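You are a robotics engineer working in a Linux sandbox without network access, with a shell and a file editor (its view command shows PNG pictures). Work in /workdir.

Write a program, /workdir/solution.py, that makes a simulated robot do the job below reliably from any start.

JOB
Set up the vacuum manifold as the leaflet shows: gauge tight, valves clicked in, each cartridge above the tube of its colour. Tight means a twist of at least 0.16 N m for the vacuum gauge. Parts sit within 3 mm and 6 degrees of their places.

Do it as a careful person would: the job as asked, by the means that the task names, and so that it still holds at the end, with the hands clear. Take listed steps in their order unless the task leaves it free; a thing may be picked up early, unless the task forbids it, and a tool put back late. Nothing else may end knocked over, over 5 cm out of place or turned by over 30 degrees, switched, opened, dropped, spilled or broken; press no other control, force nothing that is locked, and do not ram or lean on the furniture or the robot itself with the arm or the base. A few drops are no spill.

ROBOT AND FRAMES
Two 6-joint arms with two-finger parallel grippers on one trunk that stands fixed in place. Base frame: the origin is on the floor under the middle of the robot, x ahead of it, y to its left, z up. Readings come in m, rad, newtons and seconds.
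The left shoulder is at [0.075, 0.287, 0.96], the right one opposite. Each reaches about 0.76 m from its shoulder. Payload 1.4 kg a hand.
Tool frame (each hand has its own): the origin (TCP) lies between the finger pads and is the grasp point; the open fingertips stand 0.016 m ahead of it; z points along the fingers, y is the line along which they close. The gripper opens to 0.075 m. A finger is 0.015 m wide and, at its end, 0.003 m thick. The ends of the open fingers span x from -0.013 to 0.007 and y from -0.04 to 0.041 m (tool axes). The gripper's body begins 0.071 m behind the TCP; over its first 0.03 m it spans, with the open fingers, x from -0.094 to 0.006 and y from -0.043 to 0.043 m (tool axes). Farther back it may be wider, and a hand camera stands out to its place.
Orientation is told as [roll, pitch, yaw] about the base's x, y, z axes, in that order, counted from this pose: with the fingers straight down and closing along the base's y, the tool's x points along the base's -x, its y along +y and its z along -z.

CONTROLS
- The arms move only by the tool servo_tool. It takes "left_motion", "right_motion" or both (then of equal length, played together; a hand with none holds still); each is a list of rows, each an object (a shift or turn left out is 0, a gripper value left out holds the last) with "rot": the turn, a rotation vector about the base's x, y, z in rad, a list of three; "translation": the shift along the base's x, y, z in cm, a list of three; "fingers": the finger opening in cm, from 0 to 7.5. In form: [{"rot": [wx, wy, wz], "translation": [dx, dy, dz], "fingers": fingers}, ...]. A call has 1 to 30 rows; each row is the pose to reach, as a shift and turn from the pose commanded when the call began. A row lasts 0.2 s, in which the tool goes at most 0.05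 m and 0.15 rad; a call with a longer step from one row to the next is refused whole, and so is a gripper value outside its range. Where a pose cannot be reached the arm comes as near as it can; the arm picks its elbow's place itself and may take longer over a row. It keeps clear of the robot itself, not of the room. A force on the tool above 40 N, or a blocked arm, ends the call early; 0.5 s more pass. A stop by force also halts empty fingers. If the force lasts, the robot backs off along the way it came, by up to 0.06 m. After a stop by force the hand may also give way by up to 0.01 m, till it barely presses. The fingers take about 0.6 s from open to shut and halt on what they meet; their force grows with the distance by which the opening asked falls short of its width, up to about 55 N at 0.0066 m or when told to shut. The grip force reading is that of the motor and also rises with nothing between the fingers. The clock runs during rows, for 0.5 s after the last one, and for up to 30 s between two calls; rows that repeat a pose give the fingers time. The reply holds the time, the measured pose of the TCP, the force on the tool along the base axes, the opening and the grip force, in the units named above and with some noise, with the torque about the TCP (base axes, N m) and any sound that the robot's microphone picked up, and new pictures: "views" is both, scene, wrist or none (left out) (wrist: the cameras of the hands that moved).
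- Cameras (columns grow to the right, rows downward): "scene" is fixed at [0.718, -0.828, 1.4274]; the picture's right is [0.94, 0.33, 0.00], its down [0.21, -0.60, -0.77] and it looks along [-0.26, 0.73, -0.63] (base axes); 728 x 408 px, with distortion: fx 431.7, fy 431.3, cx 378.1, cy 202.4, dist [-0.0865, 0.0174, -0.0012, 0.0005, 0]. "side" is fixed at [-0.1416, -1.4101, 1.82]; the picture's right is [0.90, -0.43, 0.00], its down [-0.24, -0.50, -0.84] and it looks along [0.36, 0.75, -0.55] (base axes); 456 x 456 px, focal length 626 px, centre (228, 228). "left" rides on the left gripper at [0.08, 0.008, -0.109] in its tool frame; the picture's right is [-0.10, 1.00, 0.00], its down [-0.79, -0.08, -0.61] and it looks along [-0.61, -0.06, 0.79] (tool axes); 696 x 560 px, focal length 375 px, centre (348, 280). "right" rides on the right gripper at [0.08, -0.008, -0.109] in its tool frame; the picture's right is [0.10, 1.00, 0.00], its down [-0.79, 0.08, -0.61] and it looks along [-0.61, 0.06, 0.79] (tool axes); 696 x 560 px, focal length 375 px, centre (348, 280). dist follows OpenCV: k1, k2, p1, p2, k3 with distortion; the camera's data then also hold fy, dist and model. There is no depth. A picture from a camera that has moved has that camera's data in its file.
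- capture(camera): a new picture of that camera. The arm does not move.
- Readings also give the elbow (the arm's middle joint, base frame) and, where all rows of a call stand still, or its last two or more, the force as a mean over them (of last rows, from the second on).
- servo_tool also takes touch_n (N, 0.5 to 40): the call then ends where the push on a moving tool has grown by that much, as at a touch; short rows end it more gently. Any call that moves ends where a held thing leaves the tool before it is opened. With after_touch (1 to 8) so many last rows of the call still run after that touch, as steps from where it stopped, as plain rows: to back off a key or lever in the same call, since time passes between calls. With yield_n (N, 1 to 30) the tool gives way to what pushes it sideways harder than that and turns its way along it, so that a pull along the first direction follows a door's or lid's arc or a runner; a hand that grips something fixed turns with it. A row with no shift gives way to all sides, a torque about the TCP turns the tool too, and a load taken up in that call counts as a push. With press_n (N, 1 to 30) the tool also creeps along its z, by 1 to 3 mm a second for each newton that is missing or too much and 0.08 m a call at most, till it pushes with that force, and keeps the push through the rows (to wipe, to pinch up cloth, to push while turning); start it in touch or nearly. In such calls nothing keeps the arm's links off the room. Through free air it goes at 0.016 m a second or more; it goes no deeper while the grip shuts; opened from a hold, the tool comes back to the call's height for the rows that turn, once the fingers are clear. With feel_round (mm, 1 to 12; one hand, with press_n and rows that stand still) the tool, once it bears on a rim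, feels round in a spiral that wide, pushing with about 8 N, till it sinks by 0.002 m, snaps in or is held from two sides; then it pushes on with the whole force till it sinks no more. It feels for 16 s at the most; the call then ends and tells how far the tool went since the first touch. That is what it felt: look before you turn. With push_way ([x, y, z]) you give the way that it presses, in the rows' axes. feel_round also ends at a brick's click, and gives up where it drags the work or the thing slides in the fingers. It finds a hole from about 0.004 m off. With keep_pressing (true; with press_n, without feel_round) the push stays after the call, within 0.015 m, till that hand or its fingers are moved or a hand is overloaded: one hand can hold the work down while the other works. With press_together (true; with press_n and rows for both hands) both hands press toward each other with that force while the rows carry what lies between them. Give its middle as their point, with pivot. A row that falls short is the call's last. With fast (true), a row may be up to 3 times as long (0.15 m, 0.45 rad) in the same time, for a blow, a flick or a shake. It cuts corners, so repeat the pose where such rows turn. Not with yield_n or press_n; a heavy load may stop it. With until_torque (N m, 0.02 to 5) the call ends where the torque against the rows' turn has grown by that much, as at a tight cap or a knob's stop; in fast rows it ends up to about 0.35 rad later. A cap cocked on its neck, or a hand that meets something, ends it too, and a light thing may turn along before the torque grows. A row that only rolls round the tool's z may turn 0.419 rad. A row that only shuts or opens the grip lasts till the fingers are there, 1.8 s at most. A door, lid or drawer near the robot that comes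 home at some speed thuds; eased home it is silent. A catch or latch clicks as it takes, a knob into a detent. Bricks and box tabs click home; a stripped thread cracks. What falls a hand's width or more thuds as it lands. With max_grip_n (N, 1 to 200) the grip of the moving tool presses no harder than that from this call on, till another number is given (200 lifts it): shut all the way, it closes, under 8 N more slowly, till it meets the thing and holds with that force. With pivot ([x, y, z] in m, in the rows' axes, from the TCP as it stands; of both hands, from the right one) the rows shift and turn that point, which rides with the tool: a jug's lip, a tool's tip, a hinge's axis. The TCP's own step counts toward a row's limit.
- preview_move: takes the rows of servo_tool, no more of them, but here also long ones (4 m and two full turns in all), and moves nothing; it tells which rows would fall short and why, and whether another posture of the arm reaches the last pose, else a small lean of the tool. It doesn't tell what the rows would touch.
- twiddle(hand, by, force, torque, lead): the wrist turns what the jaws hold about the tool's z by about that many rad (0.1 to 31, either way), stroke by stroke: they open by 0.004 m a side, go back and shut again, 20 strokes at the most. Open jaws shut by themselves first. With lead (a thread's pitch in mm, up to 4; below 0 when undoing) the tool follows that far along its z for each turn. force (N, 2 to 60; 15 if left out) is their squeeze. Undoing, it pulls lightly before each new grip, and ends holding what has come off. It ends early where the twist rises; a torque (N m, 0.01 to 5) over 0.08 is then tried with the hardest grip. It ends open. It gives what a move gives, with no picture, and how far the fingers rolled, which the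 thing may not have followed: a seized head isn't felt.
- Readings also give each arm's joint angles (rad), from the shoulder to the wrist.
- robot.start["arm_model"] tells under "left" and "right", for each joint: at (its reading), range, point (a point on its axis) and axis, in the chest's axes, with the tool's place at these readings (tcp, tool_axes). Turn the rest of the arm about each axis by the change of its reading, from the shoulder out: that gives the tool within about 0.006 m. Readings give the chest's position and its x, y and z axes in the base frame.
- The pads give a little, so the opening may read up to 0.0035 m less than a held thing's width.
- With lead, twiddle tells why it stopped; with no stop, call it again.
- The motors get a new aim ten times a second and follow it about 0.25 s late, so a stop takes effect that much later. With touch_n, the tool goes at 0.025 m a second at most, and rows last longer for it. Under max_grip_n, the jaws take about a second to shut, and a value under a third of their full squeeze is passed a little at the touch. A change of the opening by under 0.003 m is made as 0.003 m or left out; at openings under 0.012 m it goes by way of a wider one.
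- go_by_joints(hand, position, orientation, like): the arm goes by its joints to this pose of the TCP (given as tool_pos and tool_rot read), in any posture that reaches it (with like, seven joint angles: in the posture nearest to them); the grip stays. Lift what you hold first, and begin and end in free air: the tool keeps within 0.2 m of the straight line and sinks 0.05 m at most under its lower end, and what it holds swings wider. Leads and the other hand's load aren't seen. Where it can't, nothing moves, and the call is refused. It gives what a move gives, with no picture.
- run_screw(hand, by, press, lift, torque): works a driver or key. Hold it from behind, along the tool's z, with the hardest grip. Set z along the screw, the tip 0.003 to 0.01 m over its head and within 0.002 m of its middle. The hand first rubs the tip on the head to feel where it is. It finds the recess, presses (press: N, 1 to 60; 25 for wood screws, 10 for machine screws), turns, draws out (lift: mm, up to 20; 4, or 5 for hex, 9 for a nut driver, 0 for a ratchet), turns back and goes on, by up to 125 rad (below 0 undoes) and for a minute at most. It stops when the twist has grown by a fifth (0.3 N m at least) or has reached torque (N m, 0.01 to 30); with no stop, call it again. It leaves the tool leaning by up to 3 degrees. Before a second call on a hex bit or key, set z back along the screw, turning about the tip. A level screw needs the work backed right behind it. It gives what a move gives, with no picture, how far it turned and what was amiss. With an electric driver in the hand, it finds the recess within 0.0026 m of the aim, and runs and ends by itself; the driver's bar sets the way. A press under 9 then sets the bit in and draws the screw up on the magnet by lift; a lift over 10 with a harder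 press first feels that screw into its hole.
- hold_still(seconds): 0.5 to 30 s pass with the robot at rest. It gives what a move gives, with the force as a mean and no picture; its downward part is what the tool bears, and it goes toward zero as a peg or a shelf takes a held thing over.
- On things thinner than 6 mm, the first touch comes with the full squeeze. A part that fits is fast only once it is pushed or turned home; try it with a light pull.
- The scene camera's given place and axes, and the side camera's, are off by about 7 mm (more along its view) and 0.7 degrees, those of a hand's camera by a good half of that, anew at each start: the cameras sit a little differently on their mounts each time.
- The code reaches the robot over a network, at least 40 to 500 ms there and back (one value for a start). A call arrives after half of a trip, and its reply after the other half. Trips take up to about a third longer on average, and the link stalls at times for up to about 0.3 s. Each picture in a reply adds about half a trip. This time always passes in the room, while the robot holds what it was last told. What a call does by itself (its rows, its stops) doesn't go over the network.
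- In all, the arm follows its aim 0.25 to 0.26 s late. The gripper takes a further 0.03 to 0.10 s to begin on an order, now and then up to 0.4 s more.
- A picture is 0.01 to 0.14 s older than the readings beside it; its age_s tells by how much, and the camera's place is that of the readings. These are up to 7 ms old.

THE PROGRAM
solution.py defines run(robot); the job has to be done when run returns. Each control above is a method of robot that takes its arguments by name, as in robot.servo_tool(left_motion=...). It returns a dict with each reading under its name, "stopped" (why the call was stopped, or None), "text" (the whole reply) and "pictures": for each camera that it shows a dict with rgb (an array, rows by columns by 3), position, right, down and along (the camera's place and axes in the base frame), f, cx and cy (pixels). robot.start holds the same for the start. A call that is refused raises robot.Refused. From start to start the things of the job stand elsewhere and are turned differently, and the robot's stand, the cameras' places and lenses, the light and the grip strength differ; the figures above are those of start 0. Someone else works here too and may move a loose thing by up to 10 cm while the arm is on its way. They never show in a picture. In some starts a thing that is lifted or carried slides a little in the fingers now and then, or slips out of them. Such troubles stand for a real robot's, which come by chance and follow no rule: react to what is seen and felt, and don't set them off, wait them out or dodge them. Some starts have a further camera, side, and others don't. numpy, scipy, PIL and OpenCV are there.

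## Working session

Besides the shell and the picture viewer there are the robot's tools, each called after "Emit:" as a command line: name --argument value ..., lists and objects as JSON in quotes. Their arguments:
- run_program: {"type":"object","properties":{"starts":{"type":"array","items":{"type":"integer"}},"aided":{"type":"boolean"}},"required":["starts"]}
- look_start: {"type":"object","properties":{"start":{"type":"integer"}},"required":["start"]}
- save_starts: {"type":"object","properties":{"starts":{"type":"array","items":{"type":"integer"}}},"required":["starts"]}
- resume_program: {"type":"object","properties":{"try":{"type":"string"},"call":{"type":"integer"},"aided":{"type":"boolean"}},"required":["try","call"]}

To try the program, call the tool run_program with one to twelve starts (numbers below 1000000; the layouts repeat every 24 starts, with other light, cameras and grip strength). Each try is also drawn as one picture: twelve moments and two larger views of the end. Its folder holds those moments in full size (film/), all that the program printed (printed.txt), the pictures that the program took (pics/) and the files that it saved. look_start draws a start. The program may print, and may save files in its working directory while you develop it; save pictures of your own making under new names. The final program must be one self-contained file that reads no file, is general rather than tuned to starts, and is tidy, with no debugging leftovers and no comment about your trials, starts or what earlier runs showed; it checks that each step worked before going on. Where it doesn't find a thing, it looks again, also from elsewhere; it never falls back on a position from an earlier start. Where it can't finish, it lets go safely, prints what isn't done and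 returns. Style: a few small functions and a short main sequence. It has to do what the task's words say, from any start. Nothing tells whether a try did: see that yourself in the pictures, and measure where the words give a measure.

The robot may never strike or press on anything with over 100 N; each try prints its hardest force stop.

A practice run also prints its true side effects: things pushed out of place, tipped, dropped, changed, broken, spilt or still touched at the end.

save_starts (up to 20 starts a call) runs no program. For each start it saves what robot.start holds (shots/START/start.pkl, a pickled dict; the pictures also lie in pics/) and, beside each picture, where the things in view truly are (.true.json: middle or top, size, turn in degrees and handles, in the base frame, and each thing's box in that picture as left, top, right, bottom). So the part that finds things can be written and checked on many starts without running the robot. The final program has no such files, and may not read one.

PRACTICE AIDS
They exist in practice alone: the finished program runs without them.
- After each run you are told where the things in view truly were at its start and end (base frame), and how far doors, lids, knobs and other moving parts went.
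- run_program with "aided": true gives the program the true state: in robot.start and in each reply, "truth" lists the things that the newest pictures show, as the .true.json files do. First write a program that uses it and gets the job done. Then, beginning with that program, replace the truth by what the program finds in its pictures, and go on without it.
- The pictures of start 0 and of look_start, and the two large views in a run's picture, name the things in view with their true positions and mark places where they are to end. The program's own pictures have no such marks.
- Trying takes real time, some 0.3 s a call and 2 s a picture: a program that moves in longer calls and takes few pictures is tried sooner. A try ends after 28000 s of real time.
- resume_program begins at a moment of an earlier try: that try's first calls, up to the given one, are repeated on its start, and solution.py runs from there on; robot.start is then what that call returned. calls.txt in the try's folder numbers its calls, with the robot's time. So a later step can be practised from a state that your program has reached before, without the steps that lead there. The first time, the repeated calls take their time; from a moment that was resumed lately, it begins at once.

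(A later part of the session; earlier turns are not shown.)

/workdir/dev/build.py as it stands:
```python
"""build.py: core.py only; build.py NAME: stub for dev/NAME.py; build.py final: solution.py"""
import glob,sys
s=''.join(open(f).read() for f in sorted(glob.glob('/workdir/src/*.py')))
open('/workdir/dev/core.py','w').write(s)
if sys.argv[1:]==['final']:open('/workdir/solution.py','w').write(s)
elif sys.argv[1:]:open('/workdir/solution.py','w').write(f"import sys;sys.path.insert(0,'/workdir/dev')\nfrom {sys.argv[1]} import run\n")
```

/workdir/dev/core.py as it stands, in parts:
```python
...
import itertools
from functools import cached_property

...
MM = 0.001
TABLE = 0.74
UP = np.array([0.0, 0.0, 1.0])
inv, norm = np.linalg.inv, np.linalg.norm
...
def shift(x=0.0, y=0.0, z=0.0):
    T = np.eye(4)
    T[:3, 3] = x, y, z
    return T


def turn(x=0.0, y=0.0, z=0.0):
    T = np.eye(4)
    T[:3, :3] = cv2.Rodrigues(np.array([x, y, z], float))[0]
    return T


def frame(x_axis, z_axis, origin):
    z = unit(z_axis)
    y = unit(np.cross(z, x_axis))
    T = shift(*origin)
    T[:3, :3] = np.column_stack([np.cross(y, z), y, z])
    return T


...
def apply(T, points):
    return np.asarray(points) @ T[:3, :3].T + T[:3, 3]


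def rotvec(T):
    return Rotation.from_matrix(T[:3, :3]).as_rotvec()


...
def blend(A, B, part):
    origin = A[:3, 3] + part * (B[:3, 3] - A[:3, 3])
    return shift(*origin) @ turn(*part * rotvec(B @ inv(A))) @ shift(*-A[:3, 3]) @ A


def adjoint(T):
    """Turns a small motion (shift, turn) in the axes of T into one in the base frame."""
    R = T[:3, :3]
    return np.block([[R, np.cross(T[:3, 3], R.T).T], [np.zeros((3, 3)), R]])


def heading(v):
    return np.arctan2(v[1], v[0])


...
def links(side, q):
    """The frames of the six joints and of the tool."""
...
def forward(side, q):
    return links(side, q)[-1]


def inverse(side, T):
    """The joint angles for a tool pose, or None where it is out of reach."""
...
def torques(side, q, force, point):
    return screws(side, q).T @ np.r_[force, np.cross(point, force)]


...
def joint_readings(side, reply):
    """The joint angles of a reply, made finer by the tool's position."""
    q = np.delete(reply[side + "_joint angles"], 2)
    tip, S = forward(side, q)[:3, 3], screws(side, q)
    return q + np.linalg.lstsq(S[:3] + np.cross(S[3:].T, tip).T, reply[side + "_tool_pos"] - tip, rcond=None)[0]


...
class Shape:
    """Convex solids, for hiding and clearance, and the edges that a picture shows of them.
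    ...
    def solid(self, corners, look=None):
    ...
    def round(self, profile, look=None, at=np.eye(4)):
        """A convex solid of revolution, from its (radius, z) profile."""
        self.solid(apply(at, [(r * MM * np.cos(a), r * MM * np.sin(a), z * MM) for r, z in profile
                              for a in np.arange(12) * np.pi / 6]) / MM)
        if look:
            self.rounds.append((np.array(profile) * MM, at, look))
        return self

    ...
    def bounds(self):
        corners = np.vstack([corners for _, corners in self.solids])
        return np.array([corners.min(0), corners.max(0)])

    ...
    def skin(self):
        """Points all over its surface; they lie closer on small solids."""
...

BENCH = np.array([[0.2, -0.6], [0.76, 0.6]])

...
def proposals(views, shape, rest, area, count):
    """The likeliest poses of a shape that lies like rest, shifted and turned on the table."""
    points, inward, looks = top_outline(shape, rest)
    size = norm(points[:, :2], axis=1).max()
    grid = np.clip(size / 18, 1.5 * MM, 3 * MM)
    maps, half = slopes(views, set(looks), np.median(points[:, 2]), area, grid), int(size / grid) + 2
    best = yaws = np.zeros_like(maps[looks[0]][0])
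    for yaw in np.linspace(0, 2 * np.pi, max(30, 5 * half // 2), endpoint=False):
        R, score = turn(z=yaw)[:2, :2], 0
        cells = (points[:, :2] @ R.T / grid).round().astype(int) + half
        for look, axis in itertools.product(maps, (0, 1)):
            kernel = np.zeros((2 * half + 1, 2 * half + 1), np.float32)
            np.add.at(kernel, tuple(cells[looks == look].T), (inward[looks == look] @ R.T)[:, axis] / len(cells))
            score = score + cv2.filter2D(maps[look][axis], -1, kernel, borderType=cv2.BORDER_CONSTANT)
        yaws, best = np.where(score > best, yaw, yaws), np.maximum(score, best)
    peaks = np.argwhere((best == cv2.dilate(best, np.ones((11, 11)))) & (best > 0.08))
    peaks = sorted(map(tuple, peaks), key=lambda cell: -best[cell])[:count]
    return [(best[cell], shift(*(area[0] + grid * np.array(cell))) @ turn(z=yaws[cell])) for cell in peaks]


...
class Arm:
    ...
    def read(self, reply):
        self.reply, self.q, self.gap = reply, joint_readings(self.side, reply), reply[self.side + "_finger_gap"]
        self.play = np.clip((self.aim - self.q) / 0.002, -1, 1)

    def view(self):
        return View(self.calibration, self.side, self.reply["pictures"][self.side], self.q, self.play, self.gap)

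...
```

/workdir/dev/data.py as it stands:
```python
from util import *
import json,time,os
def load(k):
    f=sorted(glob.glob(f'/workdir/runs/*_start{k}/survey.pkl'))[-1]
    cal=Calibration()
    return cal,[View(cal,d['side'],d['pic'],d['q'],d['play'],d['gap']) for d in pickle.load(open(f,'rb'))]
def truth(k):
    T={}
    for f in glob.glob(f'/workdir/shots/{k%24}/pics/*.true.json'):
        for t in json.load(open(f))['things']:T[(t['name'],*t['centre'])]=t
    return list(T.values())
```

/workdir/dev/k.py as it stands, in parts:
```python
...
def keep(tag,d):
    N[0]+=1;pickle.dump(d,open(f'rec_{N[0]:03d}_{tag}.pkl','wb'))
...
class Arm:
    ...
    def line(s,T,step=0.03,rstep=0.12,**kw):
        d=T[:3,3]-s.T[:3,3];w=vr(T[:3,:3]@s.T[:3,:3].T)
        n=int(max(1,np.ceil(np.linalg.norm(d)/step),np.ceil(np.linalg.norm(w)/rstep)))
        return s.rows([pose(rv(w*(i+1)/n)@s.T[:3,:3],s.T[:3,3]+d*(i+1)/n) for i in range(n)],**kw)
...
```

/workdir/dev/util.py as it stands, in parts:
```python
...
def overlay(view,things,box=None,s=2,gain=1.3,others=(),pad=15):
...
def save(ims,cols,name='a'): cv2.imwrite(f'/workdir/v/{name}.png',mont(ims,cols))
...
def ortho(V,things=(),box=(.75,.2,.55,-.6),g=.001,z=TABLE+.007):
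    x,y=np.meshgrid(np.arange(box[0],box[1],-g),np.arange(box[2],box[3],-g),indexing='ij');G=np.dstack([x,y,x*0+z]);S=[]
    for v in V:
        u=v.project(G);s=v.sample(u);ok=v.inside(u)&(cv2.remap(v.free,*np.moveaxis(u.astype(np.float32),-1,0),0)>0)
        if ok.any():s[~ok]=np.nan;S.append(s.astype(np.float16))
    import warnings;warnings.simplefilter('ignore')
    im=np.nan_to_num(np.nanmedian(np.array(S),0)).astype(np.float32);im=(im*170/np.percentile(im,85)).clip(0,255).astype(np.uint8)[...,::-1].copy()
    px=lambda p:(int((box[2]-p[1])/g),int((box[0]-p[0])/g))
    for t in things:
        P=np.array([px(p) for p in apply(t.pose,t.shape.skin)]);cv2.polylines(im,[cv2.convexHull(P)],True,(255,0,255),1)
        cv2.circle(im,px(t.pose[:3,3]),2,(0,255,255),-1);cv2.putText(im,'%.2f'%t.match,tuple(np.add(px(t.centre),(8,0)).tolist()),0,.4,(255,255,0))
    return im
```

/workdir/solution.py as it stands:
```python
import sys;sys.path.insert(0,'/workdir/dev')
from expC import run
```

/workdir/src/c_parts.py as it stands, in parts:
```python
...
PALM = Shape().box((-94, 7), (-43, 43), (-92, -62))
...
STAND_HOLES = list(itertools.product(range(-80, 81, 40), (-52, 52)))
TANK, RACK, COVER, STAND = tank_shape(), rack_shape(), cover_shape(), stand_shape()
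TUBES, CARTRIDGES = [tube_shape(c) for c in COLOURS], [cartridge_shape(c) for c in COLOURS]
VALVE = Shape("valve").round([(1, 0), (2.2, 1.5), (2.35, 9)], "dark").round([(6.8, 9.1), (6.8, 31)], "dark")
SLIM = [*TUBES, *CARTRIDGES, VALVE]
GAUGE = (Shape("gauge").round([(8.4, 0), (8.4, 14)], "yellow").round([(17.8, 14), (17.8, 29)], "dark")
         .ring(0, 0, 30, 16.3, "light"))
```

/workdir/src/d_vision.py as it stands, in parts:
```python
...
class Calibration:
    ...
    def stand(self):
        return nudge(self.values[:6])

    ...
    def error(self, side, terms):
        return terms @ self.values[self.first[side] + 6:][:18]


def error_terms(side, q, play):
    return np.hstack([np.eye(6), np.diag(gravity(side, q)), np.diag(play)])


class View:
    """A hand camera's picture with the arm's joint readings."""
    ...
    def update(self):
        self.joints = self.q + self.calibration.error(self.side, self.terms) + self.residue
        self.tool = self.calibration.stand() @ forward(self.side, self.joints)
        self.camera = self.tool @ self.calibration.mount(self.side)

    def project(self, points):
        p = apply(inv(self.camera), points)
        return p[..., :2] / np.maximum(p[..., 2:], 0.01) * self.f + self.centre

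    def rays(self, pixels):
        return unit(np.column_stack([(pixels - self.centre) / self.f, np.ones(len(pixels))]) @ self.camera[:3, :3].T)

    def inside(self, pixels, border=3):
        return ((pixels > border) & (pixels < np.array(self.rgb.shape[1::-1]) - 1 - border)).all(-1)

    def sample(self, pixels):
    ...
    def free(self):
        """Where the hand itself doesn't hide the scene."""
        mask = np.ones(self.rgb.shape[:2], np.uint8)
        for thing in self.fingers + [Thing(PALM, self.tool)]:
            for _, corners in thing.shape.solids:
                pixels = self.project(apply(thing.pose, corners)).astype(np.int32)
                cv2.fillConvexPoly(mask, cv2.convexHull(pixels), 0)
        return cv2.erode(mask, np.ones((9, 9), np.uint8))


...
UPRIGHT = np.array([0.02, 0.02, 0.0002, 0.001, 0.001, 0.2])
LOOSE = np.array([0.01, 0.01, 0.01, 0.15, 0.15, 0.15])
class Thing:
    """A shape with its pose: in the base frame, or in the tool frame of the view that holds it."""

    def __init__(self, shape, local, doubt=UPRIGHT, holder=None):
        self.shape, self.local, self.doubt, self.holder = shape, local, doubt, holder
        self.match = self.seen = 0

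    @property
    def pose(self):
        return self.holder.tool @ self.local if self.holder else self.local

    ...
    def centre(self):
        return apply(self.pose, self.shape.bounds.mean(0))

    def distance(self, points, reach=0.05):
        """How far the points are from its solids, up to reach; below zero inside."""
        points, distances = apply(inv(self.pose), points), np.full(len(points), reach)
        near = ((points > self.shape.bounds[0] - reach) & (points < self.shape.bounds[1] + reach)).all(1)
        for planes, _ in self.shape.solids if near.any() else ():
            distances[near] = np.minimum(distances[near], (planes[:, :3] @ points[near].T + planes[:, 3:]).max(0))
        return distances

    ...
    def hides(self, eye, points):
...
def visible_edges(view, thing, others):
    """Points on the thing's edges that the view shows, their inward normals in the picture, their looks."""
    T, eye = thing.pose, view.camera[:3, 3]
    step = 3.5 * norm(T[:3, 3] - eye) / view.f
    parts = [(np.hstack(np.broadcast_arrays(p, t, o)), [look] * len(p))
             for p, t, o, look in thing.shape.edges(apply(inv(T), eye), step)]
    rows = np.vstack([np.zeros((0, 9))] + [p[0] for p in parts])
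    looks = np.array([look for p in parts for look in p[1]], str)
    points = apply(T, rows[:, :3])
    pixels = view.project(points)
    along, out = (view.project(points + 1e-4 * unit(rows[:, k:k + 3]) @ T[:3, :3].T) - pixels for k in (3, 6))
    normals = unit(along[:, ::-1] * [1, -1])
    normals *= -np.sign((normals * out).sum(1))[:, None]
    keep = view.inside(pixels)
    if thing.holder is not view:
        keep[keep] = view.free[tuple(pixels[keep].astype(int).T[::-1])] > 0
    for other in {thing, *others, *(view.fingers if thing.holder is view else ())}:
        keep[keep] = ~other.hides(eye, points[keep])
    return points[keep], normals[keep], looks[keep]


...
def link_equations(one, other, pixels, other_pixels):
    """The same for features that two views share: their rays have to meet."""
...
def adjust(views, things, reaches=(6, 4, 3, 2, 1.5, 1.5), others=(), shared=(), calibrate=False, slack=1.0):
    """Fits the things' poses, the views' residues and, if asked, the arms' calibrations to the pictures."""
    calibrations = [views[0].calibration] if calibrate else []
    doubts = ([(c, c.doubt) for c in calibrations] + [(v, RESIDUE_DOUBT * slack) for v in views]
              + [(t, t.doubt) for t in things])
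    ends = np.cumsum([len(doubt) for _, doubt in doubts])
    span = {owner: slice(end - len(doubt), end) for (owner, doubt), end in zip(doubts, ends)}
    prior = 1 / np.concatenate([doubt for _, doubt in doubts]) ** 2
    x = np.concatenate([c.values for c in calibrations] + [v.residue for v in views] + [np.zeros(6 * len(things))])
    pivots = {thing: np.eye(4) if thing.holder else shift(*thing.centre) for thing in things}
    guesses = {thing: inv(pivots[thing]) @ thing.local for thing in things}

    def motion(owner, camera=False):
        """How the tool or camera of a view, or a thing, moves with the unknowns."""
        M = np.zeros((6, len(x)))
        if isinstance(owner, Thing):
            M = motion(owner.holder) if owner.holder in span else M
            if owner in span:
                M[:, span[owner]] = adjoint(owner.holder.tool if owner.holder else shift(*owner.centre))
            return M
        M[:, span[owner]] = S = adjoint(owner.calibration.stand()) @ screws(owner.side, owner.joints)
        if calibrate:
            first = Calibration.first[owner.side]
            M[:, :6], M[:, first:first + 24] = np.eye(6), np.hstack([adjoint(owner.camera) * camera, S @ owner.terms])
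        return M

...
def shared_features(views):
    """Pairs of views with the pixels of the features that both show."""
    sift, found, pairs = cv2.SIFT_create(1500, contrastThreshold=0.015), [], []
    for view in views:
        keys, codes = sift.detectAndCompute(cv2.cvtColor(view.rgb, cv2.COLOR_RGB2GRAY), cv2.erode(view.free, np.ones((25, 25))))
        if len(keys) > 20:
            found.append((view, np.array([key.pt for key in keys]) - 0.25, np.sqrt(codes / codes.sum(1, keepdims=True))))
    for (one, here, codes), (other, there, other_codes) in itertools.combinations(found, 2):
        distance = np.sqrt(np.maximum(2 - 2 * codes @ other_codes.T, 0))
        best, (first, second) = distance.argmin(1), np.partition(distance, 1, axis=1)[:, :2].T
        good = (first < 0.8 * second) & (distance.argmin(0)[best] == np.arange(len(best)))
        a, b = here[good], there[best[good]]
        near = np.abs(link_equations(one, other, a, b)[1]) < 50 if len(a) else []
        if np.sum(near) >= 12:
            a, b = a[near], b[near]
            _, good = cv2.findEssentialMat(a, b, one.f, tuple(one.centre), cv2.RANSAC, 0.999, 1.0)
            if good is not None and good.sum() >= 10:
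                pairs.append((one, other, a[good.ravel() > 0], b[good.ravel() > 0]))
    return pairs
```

View /workdir/v/a.png

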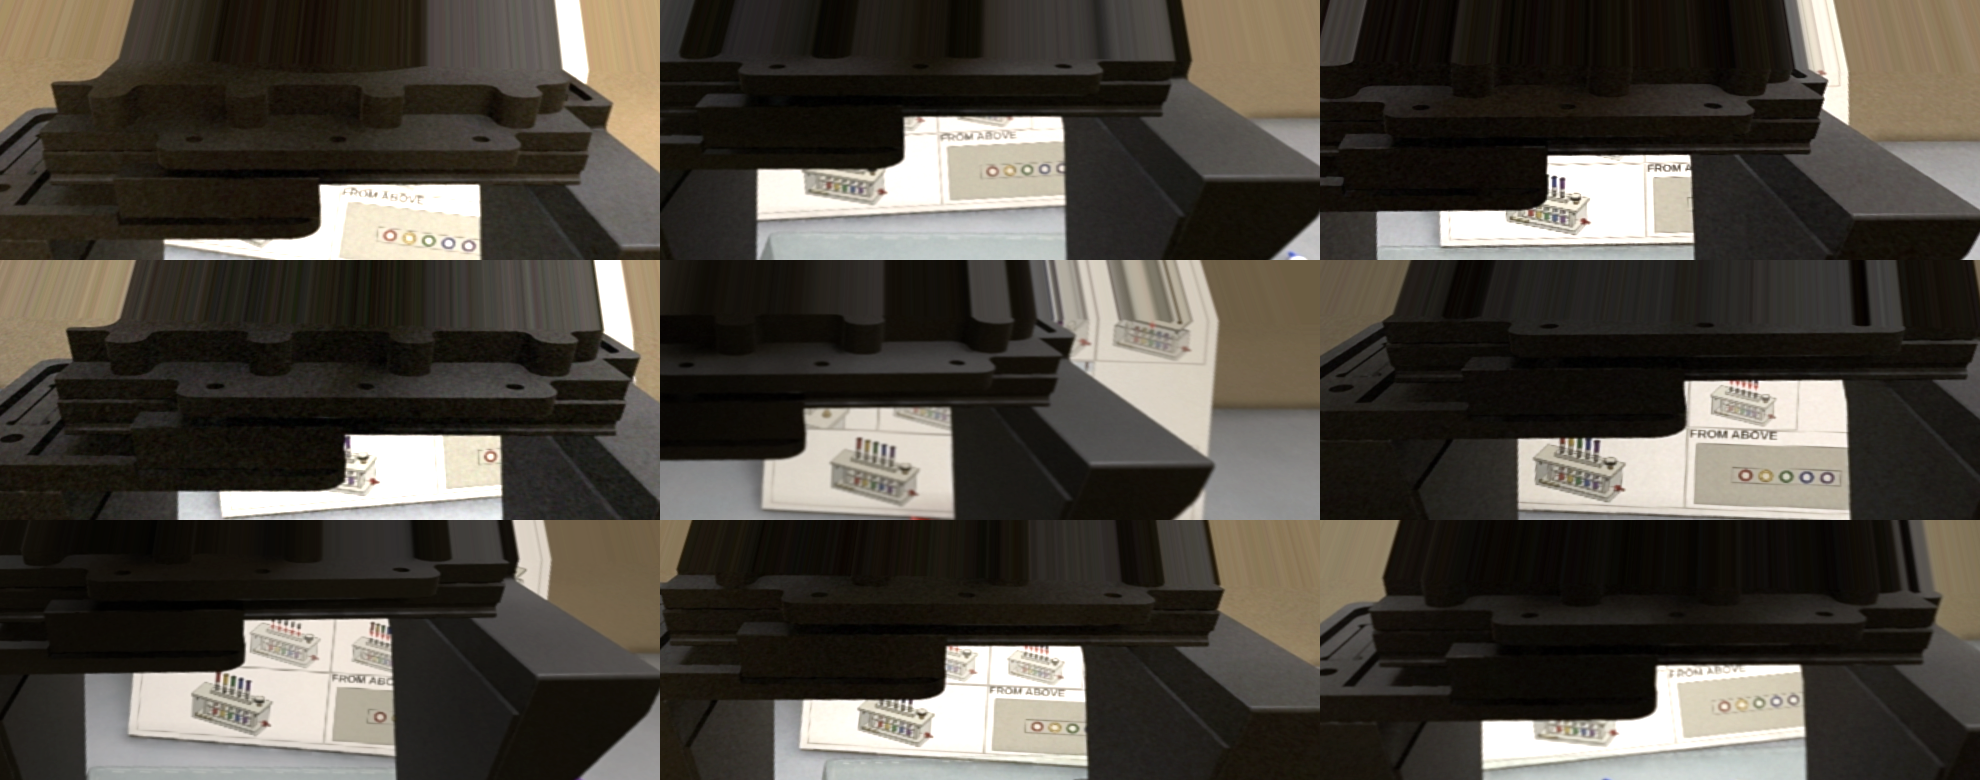

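```bash
cd /workdir && python3 - <<'E'
p='src/d_vision.py';s=open(p).read()
s=s.replace("self.tool = self.calibration.stand() @ forward(self.side, self.joints)\n        self.camera = self.tool @","self.pose = self.calibration.stand() @ forward(self.side, self.joints)\n        self.camera = self.pose @")
s=s.replace("Thing(PALM, self.tool)","Thing(PALM, self.pose)")
s=s.replace("self.holder.tool @ self.local","self.holder.pose @ self.local")
s=s.replace('"""A shape with its pose: in the base frame, or in the tool frame of the view that holds it."""','"""A shape with its pose: in the base frame, or in that of the tool or thing that holds it."""')
s=s.replace("pivots = {thing: np.eye(4) if thing.holder else shift(*thing.centre) for thing in things}","pivots = {t: np.eye(4) if isinstance(t.holder, View) else shift(*apply(t.local, t.shape.bounds.mean(0))) for t in things}")
s=s.replace('''            M = motion(owner.holder) if owner.holder in span else M
''','''            M = motion(owner.holder) if owner.holder in span or isinstance(owner.holder, Thing) else M
''')
s=s.replace("adjoint(owner.holder.tool if owner.holder else shift(*owner.centre))","adjoint(owner.pose @ inv(owner.local) @ pivots[owner])")
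s=s.replace('''    def inside(self, pixels, border=3):
        return ((pixels > border) & (pixels < np.array(self.rgb.shape[1::-1]) - 1 - border)).all(-1)
''','''    def shows(self, points, others=(), held=False):
        """Which of the points are in the picture, and hidden by neither the hand nor the other things."""
        pixels = self.project(points)
        shown = ((pixels > 3) & (pixels < np.array(self.rgb.shape[1::-1]) - 4)).all(-1)
        if not held:
            shown[shown] = self.free[tuple(pixels[shown].astype(int).T[::-1])] > 0
        for other in [*others, *self.fingers] if held else others:
            shown[shown] = ~other.hides(self.camera[:3, 3], points[shown])
        return shown
''')
s=s.replace('''    keep = view.inside(pixels)
    if thing.holder is not view:
        keep[keep] = view.free[tuple(pixels[keep].astype(int).T[::-1])] > 0
    for other in {thing, *others, *(view.fingers if thing.holder is view else ())}:
        keep[keep] = ~other.hides(eye, points[keep])
''','''    keep = view.shows(points, {thing, *others}, thing.holder is view)
''')
s=s.replace("cv2.RANSAC, 0.999, 1.0)","cv2.RANSAC, 0.99, 1.0, 200)")
open(p,'w').write(s)
p='src/c_parts.py';s=open(p).read()
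s+='''KIT = [COVER, RACK, TANK, STAND, GAUGE, *TUBES, *CARTRIDGES, *[VALVE] * 5]
SLOTS = [shift(x * MM, 0, 4 * MM) for x in range(-80, 81, 40)]
'''
open(p,'w').write(s)
E
cat > src/d_vision3.py <<'E'


def resting(shape, z=TABLE):
    """The pose in which a shape lies at the origin, on a level surface."""
    if shape not in SLIM:
        return shift(z=z)
    radius, length = (6.8 * MM, 40 * MM) if shape is VALVE else (8 * MM, shape.bounds[1, 2])
    return shift(z=z + radius) @ turn(y=np.pi / 2 - 0.032 * (shape in CARTRIDGES)) @ shift(z=-length / 2)


def fitted(views, thing, others, reaches=(7, 5, 3, 2, 1.5)):
    """The thing, fitted to the views that show most of it."""
    points = apply(thing.pose, thing.shape.skin[::1 + len(thing.shape.skin) // 40])
    merits = {view: view.shows(points, others).mean() ** 2 / norm(view.camera[:3, 3] - thing.centre) for view in views}
    thing.match = thing.seen = 0
    if best := sorted(filter(merits.get, views), key=merits.get)[-7:]:
        adjust(best, [thing], reaches, others, slack=0.5)
    return thing


def overlap(thing, others):
    """The part of a thing that lies inside another."""
    points = 0.8 * apply(thing.pose, thing.shape.skin) + 0.2 * thing.centre
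    return max([np.mean(other.distance(points, MM) < -MM) for other in others], default=0)


def lying(views, shape, others, area, z, doubt, count):
    """Where the views show such a shape lying at height z."""
    rest = resting(shape, z)
    ways = [Thing(shape, place @ turn(z=yaw) @ rest, doubt) for place in proposals(views, shape, rest, area, count)
            for yaw in (0, np.pi)]
    return [fitted(views, thing, others) for thing in ways if overlap(thing, others) < 0.4]


def standing(views, shape, others):
    """Where they show it upright in a hole of the stand."""
    holes = SLOTS if shape in TUBES else [shift(x * MM, y * MM, 10 * MM) for x, y in STAND_HOLES]
    ways = [Thing(shape, stand.pose @ hole, SEATED) for stand in others if stand.shape is STAND for hole in holes]
    return [fitted(views, thing, others, (3, 2, 1.5)) for thing in ways if overlap(thing, others) < 0.4]


def search(views, shape, others, count):
    """Up to count new things of this shape: on the table, in the stand, or on top of another thing."""
    doubt = LOOSE if shape in SLIM and shape is not VALVE else UPRIGHT
    places = [lambda: lying(views, shape, others, BENCH, TABLE, doubt, 1 + 2 * count)]
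    if shape in SLIM:
        places.insert(shape not in TUBES, lambda: standing(views, shape, others))
    for other in others if shape in SLIM or shape is GAUGE else ():
        if other.shape in DECKS:
            area = other.centre[:2] + np.array([[-0.15], [0.15]])
            places.append(partial(lying, views, shape, others, area, other.pose[2, 3] + DECKS[other.shape], LOOSE, 3))
    ways, found = [], []
    for place in places:
        ways, found = sorted(ways + place(), key=lambda thing: -thing.match), []
        for thing in ways:
            if thing.match > 0.45 and len(found) < count and overlap(thing, others + found) < 0.1:
                found.append(thing)
        if len(found) == count and found[-1].match > 0.58:
            break
    return found


def triangulate(shared):
    clouds = []
    for one, other, here, there in shared:
        a, b = one.rays(here), other.rays(there)
        base, across = other.camera[:3, 3] - one.camera[:3, 3], np.cross(a, b)
        depth = (np.cross(base, b) * across).sum(1) / (across ** 2).sum(1).clip(1e-6)
        good = (np.abs(link_equations(one, other, here, there)[1]) < 0.7) & (norm(across, axis=1) > 0.1) & (depth > 0.1)
        clouds.append((one.camera[:3, 3] + a * depth[:, None])[good])
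    return np.vstack(clouds)


def leaflet(points):
    """The room that the leaflet takes up: it leans back by 30 degrees behind the work."""
    points = points[(points[:, 2] > TABLE + 0.02) & (np.abs(points[:, :2] - (0.75, 0)) < (0.2, 0.45)).all(1)]
    best, sheet = None, []
    for yaw in np.arange(-0.4, 0.4, 0.01):
        local = apply(inv(shift(z=TABLE) @ turn(z=yaw)), points)
        foot = local[:, 0] - np.tan(np.pi / 6) * local[:, 2]
        on = np.abs(foot - foot[:, None]) < 4 * MM
        if on.sum(1).max() > len(sheet):
            best, sheet = shift(z=TABLE) @ turn(z=yaw) @ shift(foot[on.sum(1).argmax()]), local[on[on.sum(1).argmax()], 1]
    low, high = np.percentile(sheet, (3, 97)) / MM
    ends = min(low, high - 420) - 20, max(high, low + 420) + 20
    return Thing(Shape().solid([(x, y, z) for x, z in ((0, 0), (190, 330), (260, 0)) for y in ends]), best)


def calibrate(views):
    """Learns the arms' errors from the first views; gives the big parts and the leaflet."""
    shared, things = shared_features(views), []
    adjust(views, [], (40, 20, 10, 5, 3, 2, 1.5), shared=shared, calibrate=True)
    for shape in COVER, RACK, TANK, STAND:
        for thing in sorted(lying(views, shape, things, BENCH, TABLE, UNSURE, 2), key=lambda thing: -thing.match)[:1]:
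            things.append(Thing(shape, shift(*thing.pose[:2, 3], TABLE) @ turn(z=heading(thing.pose[:3, 0]))))
    adjust(views, things, (14, 10, 7, 5, 3, 2, 1.5), shared=shared, calibrate=True)
    return [thing for thing in things if thing.match > 0.45], leaflet(triangulate(shared))
E
python3 - <<'E'
p='/workdir/src/d_vision2.py';s=open(p).read()
s=s.replace("return [(best[cell], shift(*(area[0] + grid * np.array(cell))) @ turn(z=yaws[cell])) for cell in peaks]","return [shift(*(area[0] + grid * np.array(cell))) @ turn(z=yaws[cell]) for cell in peaks]")
s=s.replace("BENCH = np.array([[0.2, -0.6], [0.76, 0.6]])","BENCH = np.array([[0.2, -0.62], [0.8, 0.62]])\nDECKS = {STAND: 20 * MM, COVER: 34 * MM, RACK: 4.5 * MM}")
s=s.replace("np.linspace(0, 2 * np.pi, max(30, 5 * half // 2), endpoint=False)","np.linspace(0, 2 * np.pi, 1 if shape is GAUGE else max(30, 5 * half // 2), endpoint=False)")
open(p,'w').write(s)
p='/workdir/src/d_vision.py';s=open(p).read()
s=s.replace("LOOSE = ","UNSURE = np.array([0.02, 0.02, 0.01, 0.02, 0.02, 0.2])\nSEATED = np.array([0.001, 0.001, 0.001, 0.02, 0.02, 0.01])\nLOOSE = ")
open(p,'w').write(s)
p='/workdir/src/a_geometry.py';s=open(p).read()
s=s.replace("import cached_property","import cached_property, partial")
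open(p,'w').write(s)
E
python3 dev/build.py; cd dev; cat >> util.py <<'E'
import core
SH={s.name:s for s in KIT}
class Pk(pickle.Pickler):
    def persistent_id(self,o):
        if isinstance(o,Shape) and o.name in SH:return o.name
        if type(o).__name__=='Proxy':return 'robot'
class Up(pickle.Unpickler):
    robot=None
    def persistent_load(self,n):return self.robot if n=='robot' else SH[n]
def dump(o,f):Pk(open(f,'wb')).dump(o)
def undump(f,robot=None):u=Up(open(f,'rb'));u.robot=robot;return u.load()
E
sed -i 's/ok=v.inside(u)&/ok=(u>0).all(-1)\&/' util.py
cat > stock.py <<'E'
from data import *
cv2.setNumThreads(1)
for k in map(int,sys.argv[1:]):
    t0=time.time();cal,V=load(k);B,L=calibrate(V);t1=time.time()
    for shape in dict.fromkeys(KIT):
        n=KIT.count(shape)-sum(t.shape is shape for t in B)
        if n:B+=search(V,shape,B,n)
    dump((cal,B,L),f'/workdir/dev/w{k}.pkl')
    # compare with truth through a planar rigid fit
    T=[t for t in truth(k)];key={'collection rack':'rack','manifold cover':'cover','collection tube':'tube','sorbent cartridge':'cartridge','vacuum gauge':'gauge','flow valve':'valve'}
    P=np.array([(t['centre'],min((b.centre for b in B if key[t['name']] in b.shape.name),key=lambda c:norm(c-t['centre']))) for t in T if t['name'] in key])
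    a,b=P[:,0]-P[:,0].mean(0),P[:,1]-P[:,1].mean(0);R=Rotation.align_vectors(a*[1,1,0],b*[1,1,0])[0];e=(R.apply(b)-a)[:,:2]
    print(k,len(B),' '.join('%d'%(100*t.match) for t in B),'maxerr %.1f dz %.1f'%(norm(e,axis=1).max()*1000,np.median((P[:,1]-P[:,0])[:,2])*1000),'leaf',L.pose[:2,3].round(2),L.shape.bounds[:,1].round(2),'%d+%d s'%(t1-t0,time.time()-t1),flush=True)
    cv2.imwrite(f'/workdir/v/o{k}.png',ortho(V,B+[L],box=(.78,.2,.58,-.6),g=.0018))
E
export OMP_NUM_THREADS=1; (python3 stock.py $(seq 0 11) > /tmp/o1 2>&1 &) ; (python3 stock.py $(seq 12 23) >/tmp/o2 2>&1 &) ; sleep 200; cat /tmp/o1 /tmp/o2
```

```text
0 14 88 79 73 92 60 51 52 85 85 85 89 81 76 48 maxerr 251.4 dz -0.1 leaf [ 0.64 -0.01] [-0.3   0.27] 31+44 s
1 15 85 82 68 92 73 49 50 85 76 75 79 75 73 73 53 maxerr 201.2 dz -0.1 leaf [ 0.63 -0.13] [-0.13  0.44] 22+42 s
12 15 87 83 72 94 76 62 48 45 78 74 93 86 84 82 75 maxerr 195.8 dz -0.1 leaf [0.63 0.19] [-0.29  0.19] 27+45 s
Traceback (most recent call last):
  File "/workdir/dev/stock.py", line 11, in <module>
    P=np.array([(t['centre'],min((b.centre for b in B if key[t['name']] in b.shape.name),key=lambda c:norm(c-t['centre']))) for t in T if t['name'] in key])
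                             ~~~^^^^^^^^^^^^^^^^^^^^^^^^^^^^^^^^^^^^^^^^^^^^^^^^^^^^^^^^^^^^^^^^^^^^^^^^^^^^^^^^^^^^^^^^^^
ValueError: min() iterable argument is empty
```

```bash
cd /workdir/dev; pkill -f stock.py; cat > t.py <<'E'
from data import *
cal,B,L=undump('w0.pkl');_,V=load(0)
for v in V:v.calibration=cal;v.update()
print([(t.shape.name,round(float(t.match),2)) for t in B])
TT=[]
for s in TUBES:
    c=standing(V,s,B[:5]);print(s.name,[round(float(t.match),2) for t in c]);TT.append(max(c,key=lambda t:t.match))
vs=sorted(V,key=lambda v:-v.shows(apply(B[3].pose,B[3].shape.skin)).mean())[:4]
save([overlay(v,TT,s=600,others=B[:4]) for v in vs],2)
E
python3 t.py
```

```text
[('cover', 0.89), ('rack', 0.79), ('tank', 0.74), ('stand', 0.92), ('gauge', 0.6), ('yellow tube', 0.51), ('blue tube', 0.53), ('red cartridge', 0.86), ('green cartridge', 0.85), ('purple cartridge', 0.86), ('valve', 0.89), ('valve', 0.81), ('valve', 0.77), ('valve', 0.48)]
red tube [0.01, 0.86, 0.05, 0.01, 0.01]
yellow tube [0.07, 0.1, 0.05, 0.05, 0.87]
green tube [0.69, 0.0, 0.0, 0.0, 0.0]
blue tube [0.0, 0.0, 0.01, 0.58, 0.0]
purple tube [0.0, 0.04, 0.63, 0.0, 0.0]
```

View /workdir/v/a.png

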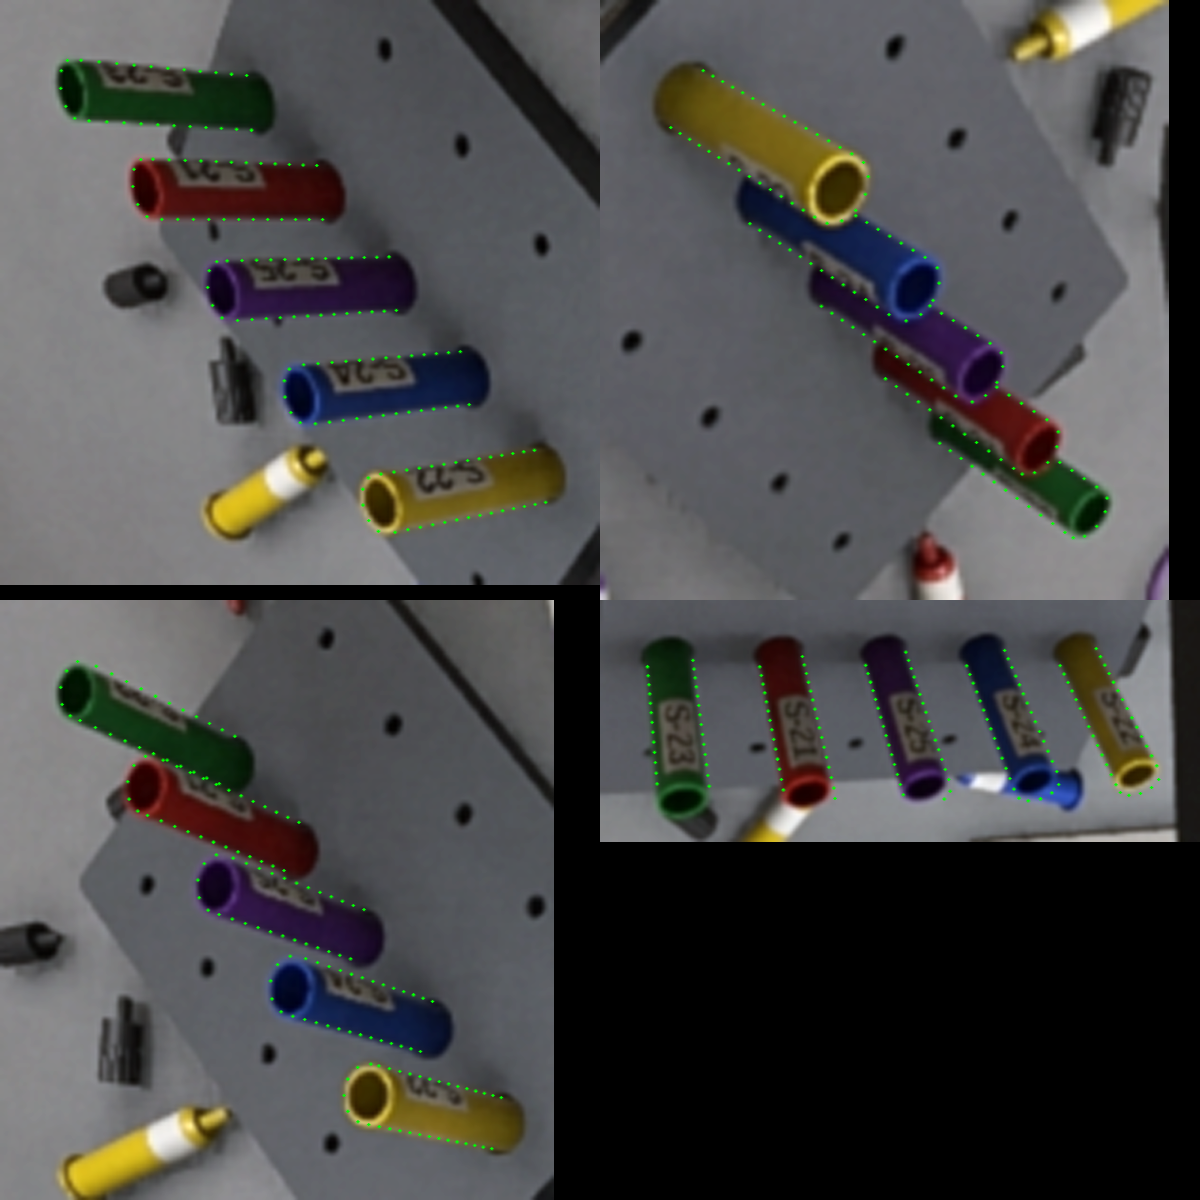

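```bash
cd /workdir; sed -i 's/overlap(thing, others + found) < 0.1/overlap(thing, others + found) < 0.3/' src/d_vision3.py; python3 dev/build.py; cd dev; export OMP_NUM_THREADS=1; (python3 stock.py $(seq 0 11) > /tmp/o1 2>&1 &) ; (python3 stock.py $(seq 12 23) >/tmp/o2 2>&1 &) ; sleep 150; cat /tmp/o1 /tmp/o2
```

```text
0 15 88 79 73 92 60 51 52 85 85 85 89 81 76 68 60 maxerr 246.0 dz -0.1 leaf [ 0.64 -0.01] [-0.3   0.27] 26+57 s
12 15 87 83 72 94 76 62 48 45 78 74 93 86 84 82 75 maxerr 195.8 dz -0.1 leaf [0.63 0.19] [-0.29  0.19] 24+58 s
```

```bash
cd /workdir; pkill -f stock.py; python3 - <<'E'
p='/workdir/src/d_vision3.py';s=open(p).read()
s=s.replace('''    """The part of a thing that lies inside another."""
    points = 0.8 * apply(thing.pose, thing.shape.skin) + 0.2 * thing.centre
    return max([np.mean(other.distance(points, MM) < -MM) for other in others], default=0)''','''    """The part of a thing's axis that runs inside another thing."""
    points = apply(thing.pose, np.outer(np.linspace(0.1, 0.9, 12), thing.shape.bounds[1] * UP))
    return max([np.mean(other.distance(points, MM) < 0) for other in others], default=0)''')
open(p,'w').write(s)
E
python3 dev/build.py; cd dev; export OMP_NUM_THREADS=1; (python3 stock.py $(seq 0 11) > /tmp/o1 2>&1 &) ; (python3 stock.py $(seq 12 23) >/tmp/o2 2>&1 &) ; sleep 130; cat /tmp/o1 /tmp/o2
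```

```text
0 20 88 79 73 92 60 85 87 73 59 61 85 90 86 71 86 88 80 75 62 54 maxerr 138.2 dz 0.9 leaf [ 0.64 -0.01] [-0.3   0.27] 28+35 s
12 20 87 83 72 94 76 81 89 78 67 67 84 93 80 78 76 93 85 84 83 76 maxerr 1.3 dz 0.7 leaf [0.63 0.19] [-0.29  0.19] 28+31 s
```

```bash
cd /workdir; cat > src/e_arms.py <<'E'


# ---------------------------------------------------------------- arms

OPEN = 0.075
DITHER = np.array([0.5, 1, -1, 1, 1, 1])


class Trouble(Exception):
    """A step didn't go as it should."""


class Arm:
    """One arm. Its aim and its readings q are motor angles; a posture is the joints' true angles."""

    def __init__(self, robot, side, calibration):
        self.robot, self.side, self.calibration = robot, side, calibration
        self.aim, self.opening, self.held = joint_readings(side, robot.start), OPEN, None
        self.residue, self.droop, self.sounds = np.zeros(6), np.zeros(6), ""
        self.read(robot.start)
        self.target = self.pose

    def read(self, reply):
        self.reply, self.q, self.gap = reply, joint_readings(self.side, reply), reply[self.side + "_finger_gap"]
        self.play = np.clip((self.aim - self.q) / 0.002, -1, 1)
        self.error = self.calibration.error(self.side, error_terms(self.side, self.q, self.play))

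    @property
    def posture(self):
        return self.q + self.error + self.residue

    @property
    def pose(self):
        return self.calibration.stand() @ forward(self.side, self.posture)

    def solve(self, pose):
        """The posture for a tool pose, or None where it is out of reach."""
        posture = inverse(self.side, inv(self.calibration.stand()) @ pose)
        return posture if posture is not None and self.leeway(posture).min() > 0 else None

    def leeway(self, posture):
        """How far each motor is from its stops."""
        q = posture - self.error - self.residue
        return np.minimum(q - LOWER, UPPER - q) - 0.02

    def motors(self, posture):
        return posture - self.calibration.error(self.side, error_terms(self.side, posture, np.zeros(6))) - self.residue

    def body(self, posture, gap):
        frames = self.calibration.stand() @ np.array(links(self.side, posture))
        things = [Thing(FINGERS[s], frames[6] @ shift(y=s * gap / 2)) for s in (1, -1)]
        return things + [Thing(shape, frames[link]) for link, shape in LINKS.items()]

    def play_rows(self, aims, look=False, **options):
        """Runs the motors through a list of aims, a row each."""
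        for first in range(0, len(aims), 30):
            start, part = forward(self.side, self.aim), aims[first:first + 30]
            rows = [{"translation": (100 * (T - start)[:3, 3]).tolist(), "rot": rotvec(T @ inv(start)).tolist(),
                     "fingers": 100 * self.opening} for T in (forward(self.side, aim) for aim in part)]
            views = "wrist" if look and first + 30 >= len(aims) else "none"
            reply = self.robot.servo_tool(views=views, **{self.side + "_motion": rows}, **options)
            self.aim = joint_readings(self.side, reply) if reply["stopped"] else part[-1]
            self.read(reply)
            if reply["stopped"]:
                self.target, self.droop = self.pose, np.zeros(6)
                raise Trouble(f"the {self.side} arm was stopped: {reply['stopped']}")

    def follow(self, postures):
        """Swings through postures that have free room between them."""
        self.play_rows(paced(self.side, [self.aim] + [self.motors(posture) + self.droop for posture in postures]))
        self.target = self.calibration.stand() @ forward(self.side, postures[-1])

    def glide(self, pose, step=8 * MM, calm=True, force=np.zeros(3), at=None):
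        """Moves the tool along a straight line. A fading shiver at the end frees the joints from their friction.

        With force, the motors are aimed as far beyond the pose as it takes to push so at a point.
        """
        count = int(max(norm((pose - self.target)[:3, 3]), 0.15 * norm(rotvec(pose @ inv(self.target)))) / step) + 1
        postures = [self.solve(blend(self.target, pose, (k + 1) / count)) for k in range(count)]
        if any(posture is None for posture in postures):
            raise Trouble(f"the {self.side} arm can't reach that far")
        aims = [self.motors(posture) + self.droop for posture in postures]
        if at is not None:
            aims[-1] = aims[-1] + torques(self.side, postures[-1], force, at) / STIFFNESS
        aims = spaced(self.side, [self.aim, *aims], 15 * MM)
        if calm:
            swings = np.r_[np.full(len(aims), 0.01), np.linspace(0.016, 0.005, 10), 0]
            aims = [aims[min(k, len(aims) - 1)] + DITHER * swing * (-1) ** k for k, swing in enumerate(swings)]
        self.play_rows(aims)
        self.target = pose

    def settle(self, pose, within=0.6 * MM):
        """Brings the tool to a pose in free air, and learns how the arm droops there."""
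        for gain in 1, 0.8, 0.6, 0.6:
            self.glide(pose)
            self.droop = self.droop + gain * (self.solve(pose) - self.posture)
            if norm((self.pose - pose)[:3, 3]) < within:
                return

    def grip(self, opening, force=200):
        self.opening = min(opening, OPEN)
        self.play_rows([self.aim] * 4, max_grip_n=force)

    def look(self):
        self.play_rows([self.aim], look=True)
        view = View(self.calibration, self.side, self.reply["pictures"][self.side], self.q, self.play, self.gap)
        view.residue = self.residue
        view.update()
        return view


def row_counts(side, path, step):
    """How many rows it takes to get to each of the aims of a path."""
    poses = [forward(side, q) for q in path]
    return np.cumsum([0] + [max(norm((B - A)[:3, 3]), 0.27 * norm(rotvec(B @ inv(A))), 1e-9) / step for A, B in zip(poses, poses[1:])])


def spaced(side, path, step):
    """The aims after the first, with more between those that lie too far apart."""
    counts = np.ceil(np.diff(row_counts(side, path, step))).astype(int)
    return [q for a, b, count in zip(path, path[1:], counts) for q in np.linspace(a, b, count + 1)[1:]]


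def paced(side, corners):
    """Aims along the corners, a row apart, with a gentle start and end."""
    path = np.vstack([corners[0]] + [np.linspace(a, b, 13)[1:] for a, b in zip(corners, corners[1:])])
    rows = row_counts(side, path, 35 * MM)
    pace = np.minimum(1, 0.35 * np.minimum(count := np.arange(1, np.ceil(rows[-1]) + 3), count[::-1]))
    return np.column_stack([np.interp(np.cumsum(pace) / pace.sum() * rows[-1], rows, joint) for joint in path.T])
E
cat > src/f_room.py <<'E'


# ---------------------------------------------------------------- free room

FURNITURE = [Thing(Shape().box((100, 1200), (-1200, 1200), (0, 736)), np.eye(4)),
             Thing(Shape().box((-200, 135), (-240, 240), (0, 990)), np.eye(4)),
             Thing(Shape().box((450, 800), (-900, -590), (0, 950)), np.eye(4))]


class Room:
    """What stands in one arm's way."""

    def __init__(self, arm, things, other_arm):
        self.arm, self.things = arm, things + other_arm
        self.spare = np.r_[np.zeros(len(things)), np.full(len(other_arm), 30 * MM)]
        self.boxes = np.array([extent(apply(thing.pose, thing.shape.skin_corners)) for thing in self.things])

    def gaps(self, posture, gap, load=None):
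        """The arm's distance from each of the things, up to 15 mm; load is what it holds."""
        body, gaps, reach = self.arm.body(posture, gap), np.full(len(self.things), 15 * MM), 15 * MM + self.spare
        if load:
            body.append(Thing(load.shape, body[2].pose @ load.local))
        for piece in body:
            points = apply(piece.pose, piece.shape.skin)
            low, high = extent(points)
            for k in np.flatnonzero(np.maximum(low - self.boxes[:, 1], self.boxes[:, 0] - high).max(1) < reach):
                gaps[k] = min(gaps[k], self.things[k].distance(points, reach[k]).min() - self.spare[k])
        return gaps

    def route(self, goal):
        """Postures that lead freely to the goal: a short way through some random ones."""
        arm, random = self.arm, np.random.default_rng(0)
        gaps = partial(self.gaps, gap=max(arm.gap, arm.opening), load=arm.held)
        ends, levers = np.array([arm.posture, goal]), np.array([0.5, 0.5, 0.4, 0.25, 0.2, 0.12])
        needs = np.array([gaps(end) - 2 * MM for end in ends])

        def free(posture):
            need = (needs + 0.1 * norm((posture - ends) * levers, axis=1)[:, None]).min(0).clip(max=13 * MM)
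            return (gaps(posture) > need).all()

        def open_way(a, b):
            count = int(np.abs((b - a) * levers).sum() / (20 * MM)) + 2
            return all(free(a + part * (b - a)) for part in random.permutation(np.arange(1, count) / count))

        nodes, known = list(ends), {}
        for spread in 0, 0.03, 0.05, 0.08, 0.12:
            for part in random.uniform(-0.2, 1.2, 40 if spread else 0).clip(0, 1):
                node = ends[0] + part * (ends[1] - ends[0]) + spread * (random.normal(size=6) * 0.6 - (0, 0.8, 0.5, 0, 0, 0)) / levers
                if arm.leeway(node).min() > 0.05 and free(node):
                    nodes.append(node)
            lengths = cdist(*[np.array(nodes) * levers] * 2) + 0.01
            for _ in range(60):
                for edge in (edge for edge in known if not known[edge]):
                    lengths[edge] = lengths[edge[::-1]] = np.inf
                before, way = dijkstra(lengths, indices=1, return_predecessors=True)[1], [0]
                while before[way[-1]] >= 0:
                    way.append(before[way[-1]])
                for edge in zip(way, way[1:]):
                    known[edge] = known.get(edge) or open_way(nodes[edge[0]], nodes[edge[1]])
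                    if not known[edge]:
                        break
                else:
                    if way[-1] == 1:
                        return [nodes[k] for k in way[1:]]
                    break
        raise Trouble(f"the {arm.side} arm finds no free way")


def extent(points):
    return points.min(0), points.max(0)
E
cat > src/g_grasp.py <<'E'


# ---------------------------------------------------------------- planning grips

BACK = 45 * MM
Hold = namedtuple("Hold", "grip width cost")
Station = namedtuple("Station", "cost tool opening")


def holds(shape):
    """The ways to hold a shape: the tool's pose in its axes, its width there, and how awkward that is."""
    def ways(points, spins, leans, width, depth, cost=0.0):
        return [Hold(shift(*np.array(point) * MM) @ turn(z=spin) @ turn(y=np.radians(lean)) @ DOWN @ shift(MM, 0, -depth * MM),
                     width * MM, cost + (lean / 70) ** 2 + (point[0] / 50) ** 2 * (width > 10))
                for point in points for spin in spins for lean in leans]

    upright, half = range(-40, 41, 10), np.pi / 2
    if shape is RACK:
        return (ways([(x, 0, 49) for x in (-30, -15, 0, 15, 30)], (0, np.pi), upright, 32, 7)
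                + ways([(x, 0, 80) for x in (-94.5, 94.5)], (half, -half), upright, 8, 4, 2))
    if shape is COVER:
        return ways([(x, 0, 43) for x in range(-60, 61, 15)], (0, np.pi), upright, 26, 9.5)
    if shape is GAUGE:
        return ways([(0, 0, 22)], [0], range(-50, 51, 10), 35.6, 7)
    if shape in TUBES:
        return ways([(0, 0, 68)], [0], range(-50, 51, 10), 16, 6) + ways([(0, 0, 60)], [0], (-65, -90, 90), 16, 10, 2)
    heights = [21] if shape is VALVE else [26, 40, 54]
    return [hold for k, z in enumerate(heights) for hold in ways([(0, 0, z)], [0], (-60, -70, -80, -90, -105, -120, 75, 90, 105), 14, 10, 0.4 * k)]


def spins(shape, pose):
    """The turns about its own axis that make no difference to a shape in that pose."""
    if shape in (RACK, COVER):
        return [pose @ turn(z=spin) for spin in (0, np.pi)[:1 + (shape is RACK)]]
    if pose[2, 2] > 0.9:
        return [pose @ turn(z=spin) for spin in np.arange(24) * np.pi / 12]
    return [frame(s * UP, pose[:3, 2], pose[:3, 3]) @ turn(z=spin) for s in (1, -1) for spin in (0, -0.12, 0.12, -0.25, 0.25)]


def strain(arm, tool, rise):
    """How near a grip at this tool pose, with the ways to and from it, takes the joints to their stops."""
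    postures = []
    for pose in tool, shift(z=rise) @ tool, tool @ shift(z=-BACK):
        postures.append(arm.solve(pose))
        if postures[-1] is None:
            return np.inf
    leeway = np.min([arm.leeway(posture) for posture in postures], axis=0)
    return np.sum((0.15 / leeway) ** 2) + 0.1 * np.sum((postures[0][4:] - (np.pi / 2, 0)) ** 2)


def crowding(room, tool, opening, rise, soft):
    """How near the arm comes to other things there; soft things may be nudged."""
    poses = tool, tool @ shift(z=-BACK / 2), tool @ shift(z=-BACK), shift(z=rise / 2) @ tool, shift(z=rise) @ tool
    gaps = np.full(len(room.things), np.inf)
    for k, pose in enumerate(poses):
        if (posture := room.arm.solve(pose)) is None:
            return np.inf
        gaps = np.minimum(gaps, room.gaps(posture, opening) + (k > 2) * 0.1 * np.array([t is None for t in room.things]))
        if (gaps < np.where(soft, -5 * MM, 0.5 * MM)).any():
            return np.inf
    return np.sum(np.maximum(1 - gaps / (6 * MM), 0) ** 2) * 2
E
cat /tmp/o1 /tmp/o2
```

```text
0 20 88 79 73 92 60 85 87 73 59 61 85 90 86 71 86 88 80 75 62 54 maxerr 138.2 dz 0.9 leaf [ 0.64 -0.01] [-0.3   0.27] 28+35 s
1 20 85 82 68 92 73 65 87 61 54 52 85 83 76 75 71 80 79 76 74 52 maxerr 1.7 dz 0.4 leaf [ 0.63 -0.13] [-0.13  0.44] 34+43 s
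2 20 80 80 66 90 56 75 85 79 53 66 84 87 81 78 82 84 82 80 76 70 maxerr 45.8 dz 0.3 leaf [ 0.62 -0.01] [-0.21  0.29] 30+39 s
12 20 87 83 72 94 76 81 89 78 67 67 84 93 80 78 76 93 85 84 83 76 maxerr 1.3 dz 0.7 leaf [0.63 0.19] [-0.29  0.19] 28+31 s
13 20 85 82 68 94 80 81 77 73 55 68 83 86 81 85 84 95 91 88 86 55 maxerr 97.9 dz 0.7 leaf [ 0.63 -0.06] [-0.15  0.35] 31+40 s
14 20 89 84 73 89 80 82 93 75 71 69 82 86 78 68 79 93 89 88 88 52 maxerr 1.6 dz 0.4 leaf [ 0.69 -0.12] [-0.22  0.34] 32+32 s
```

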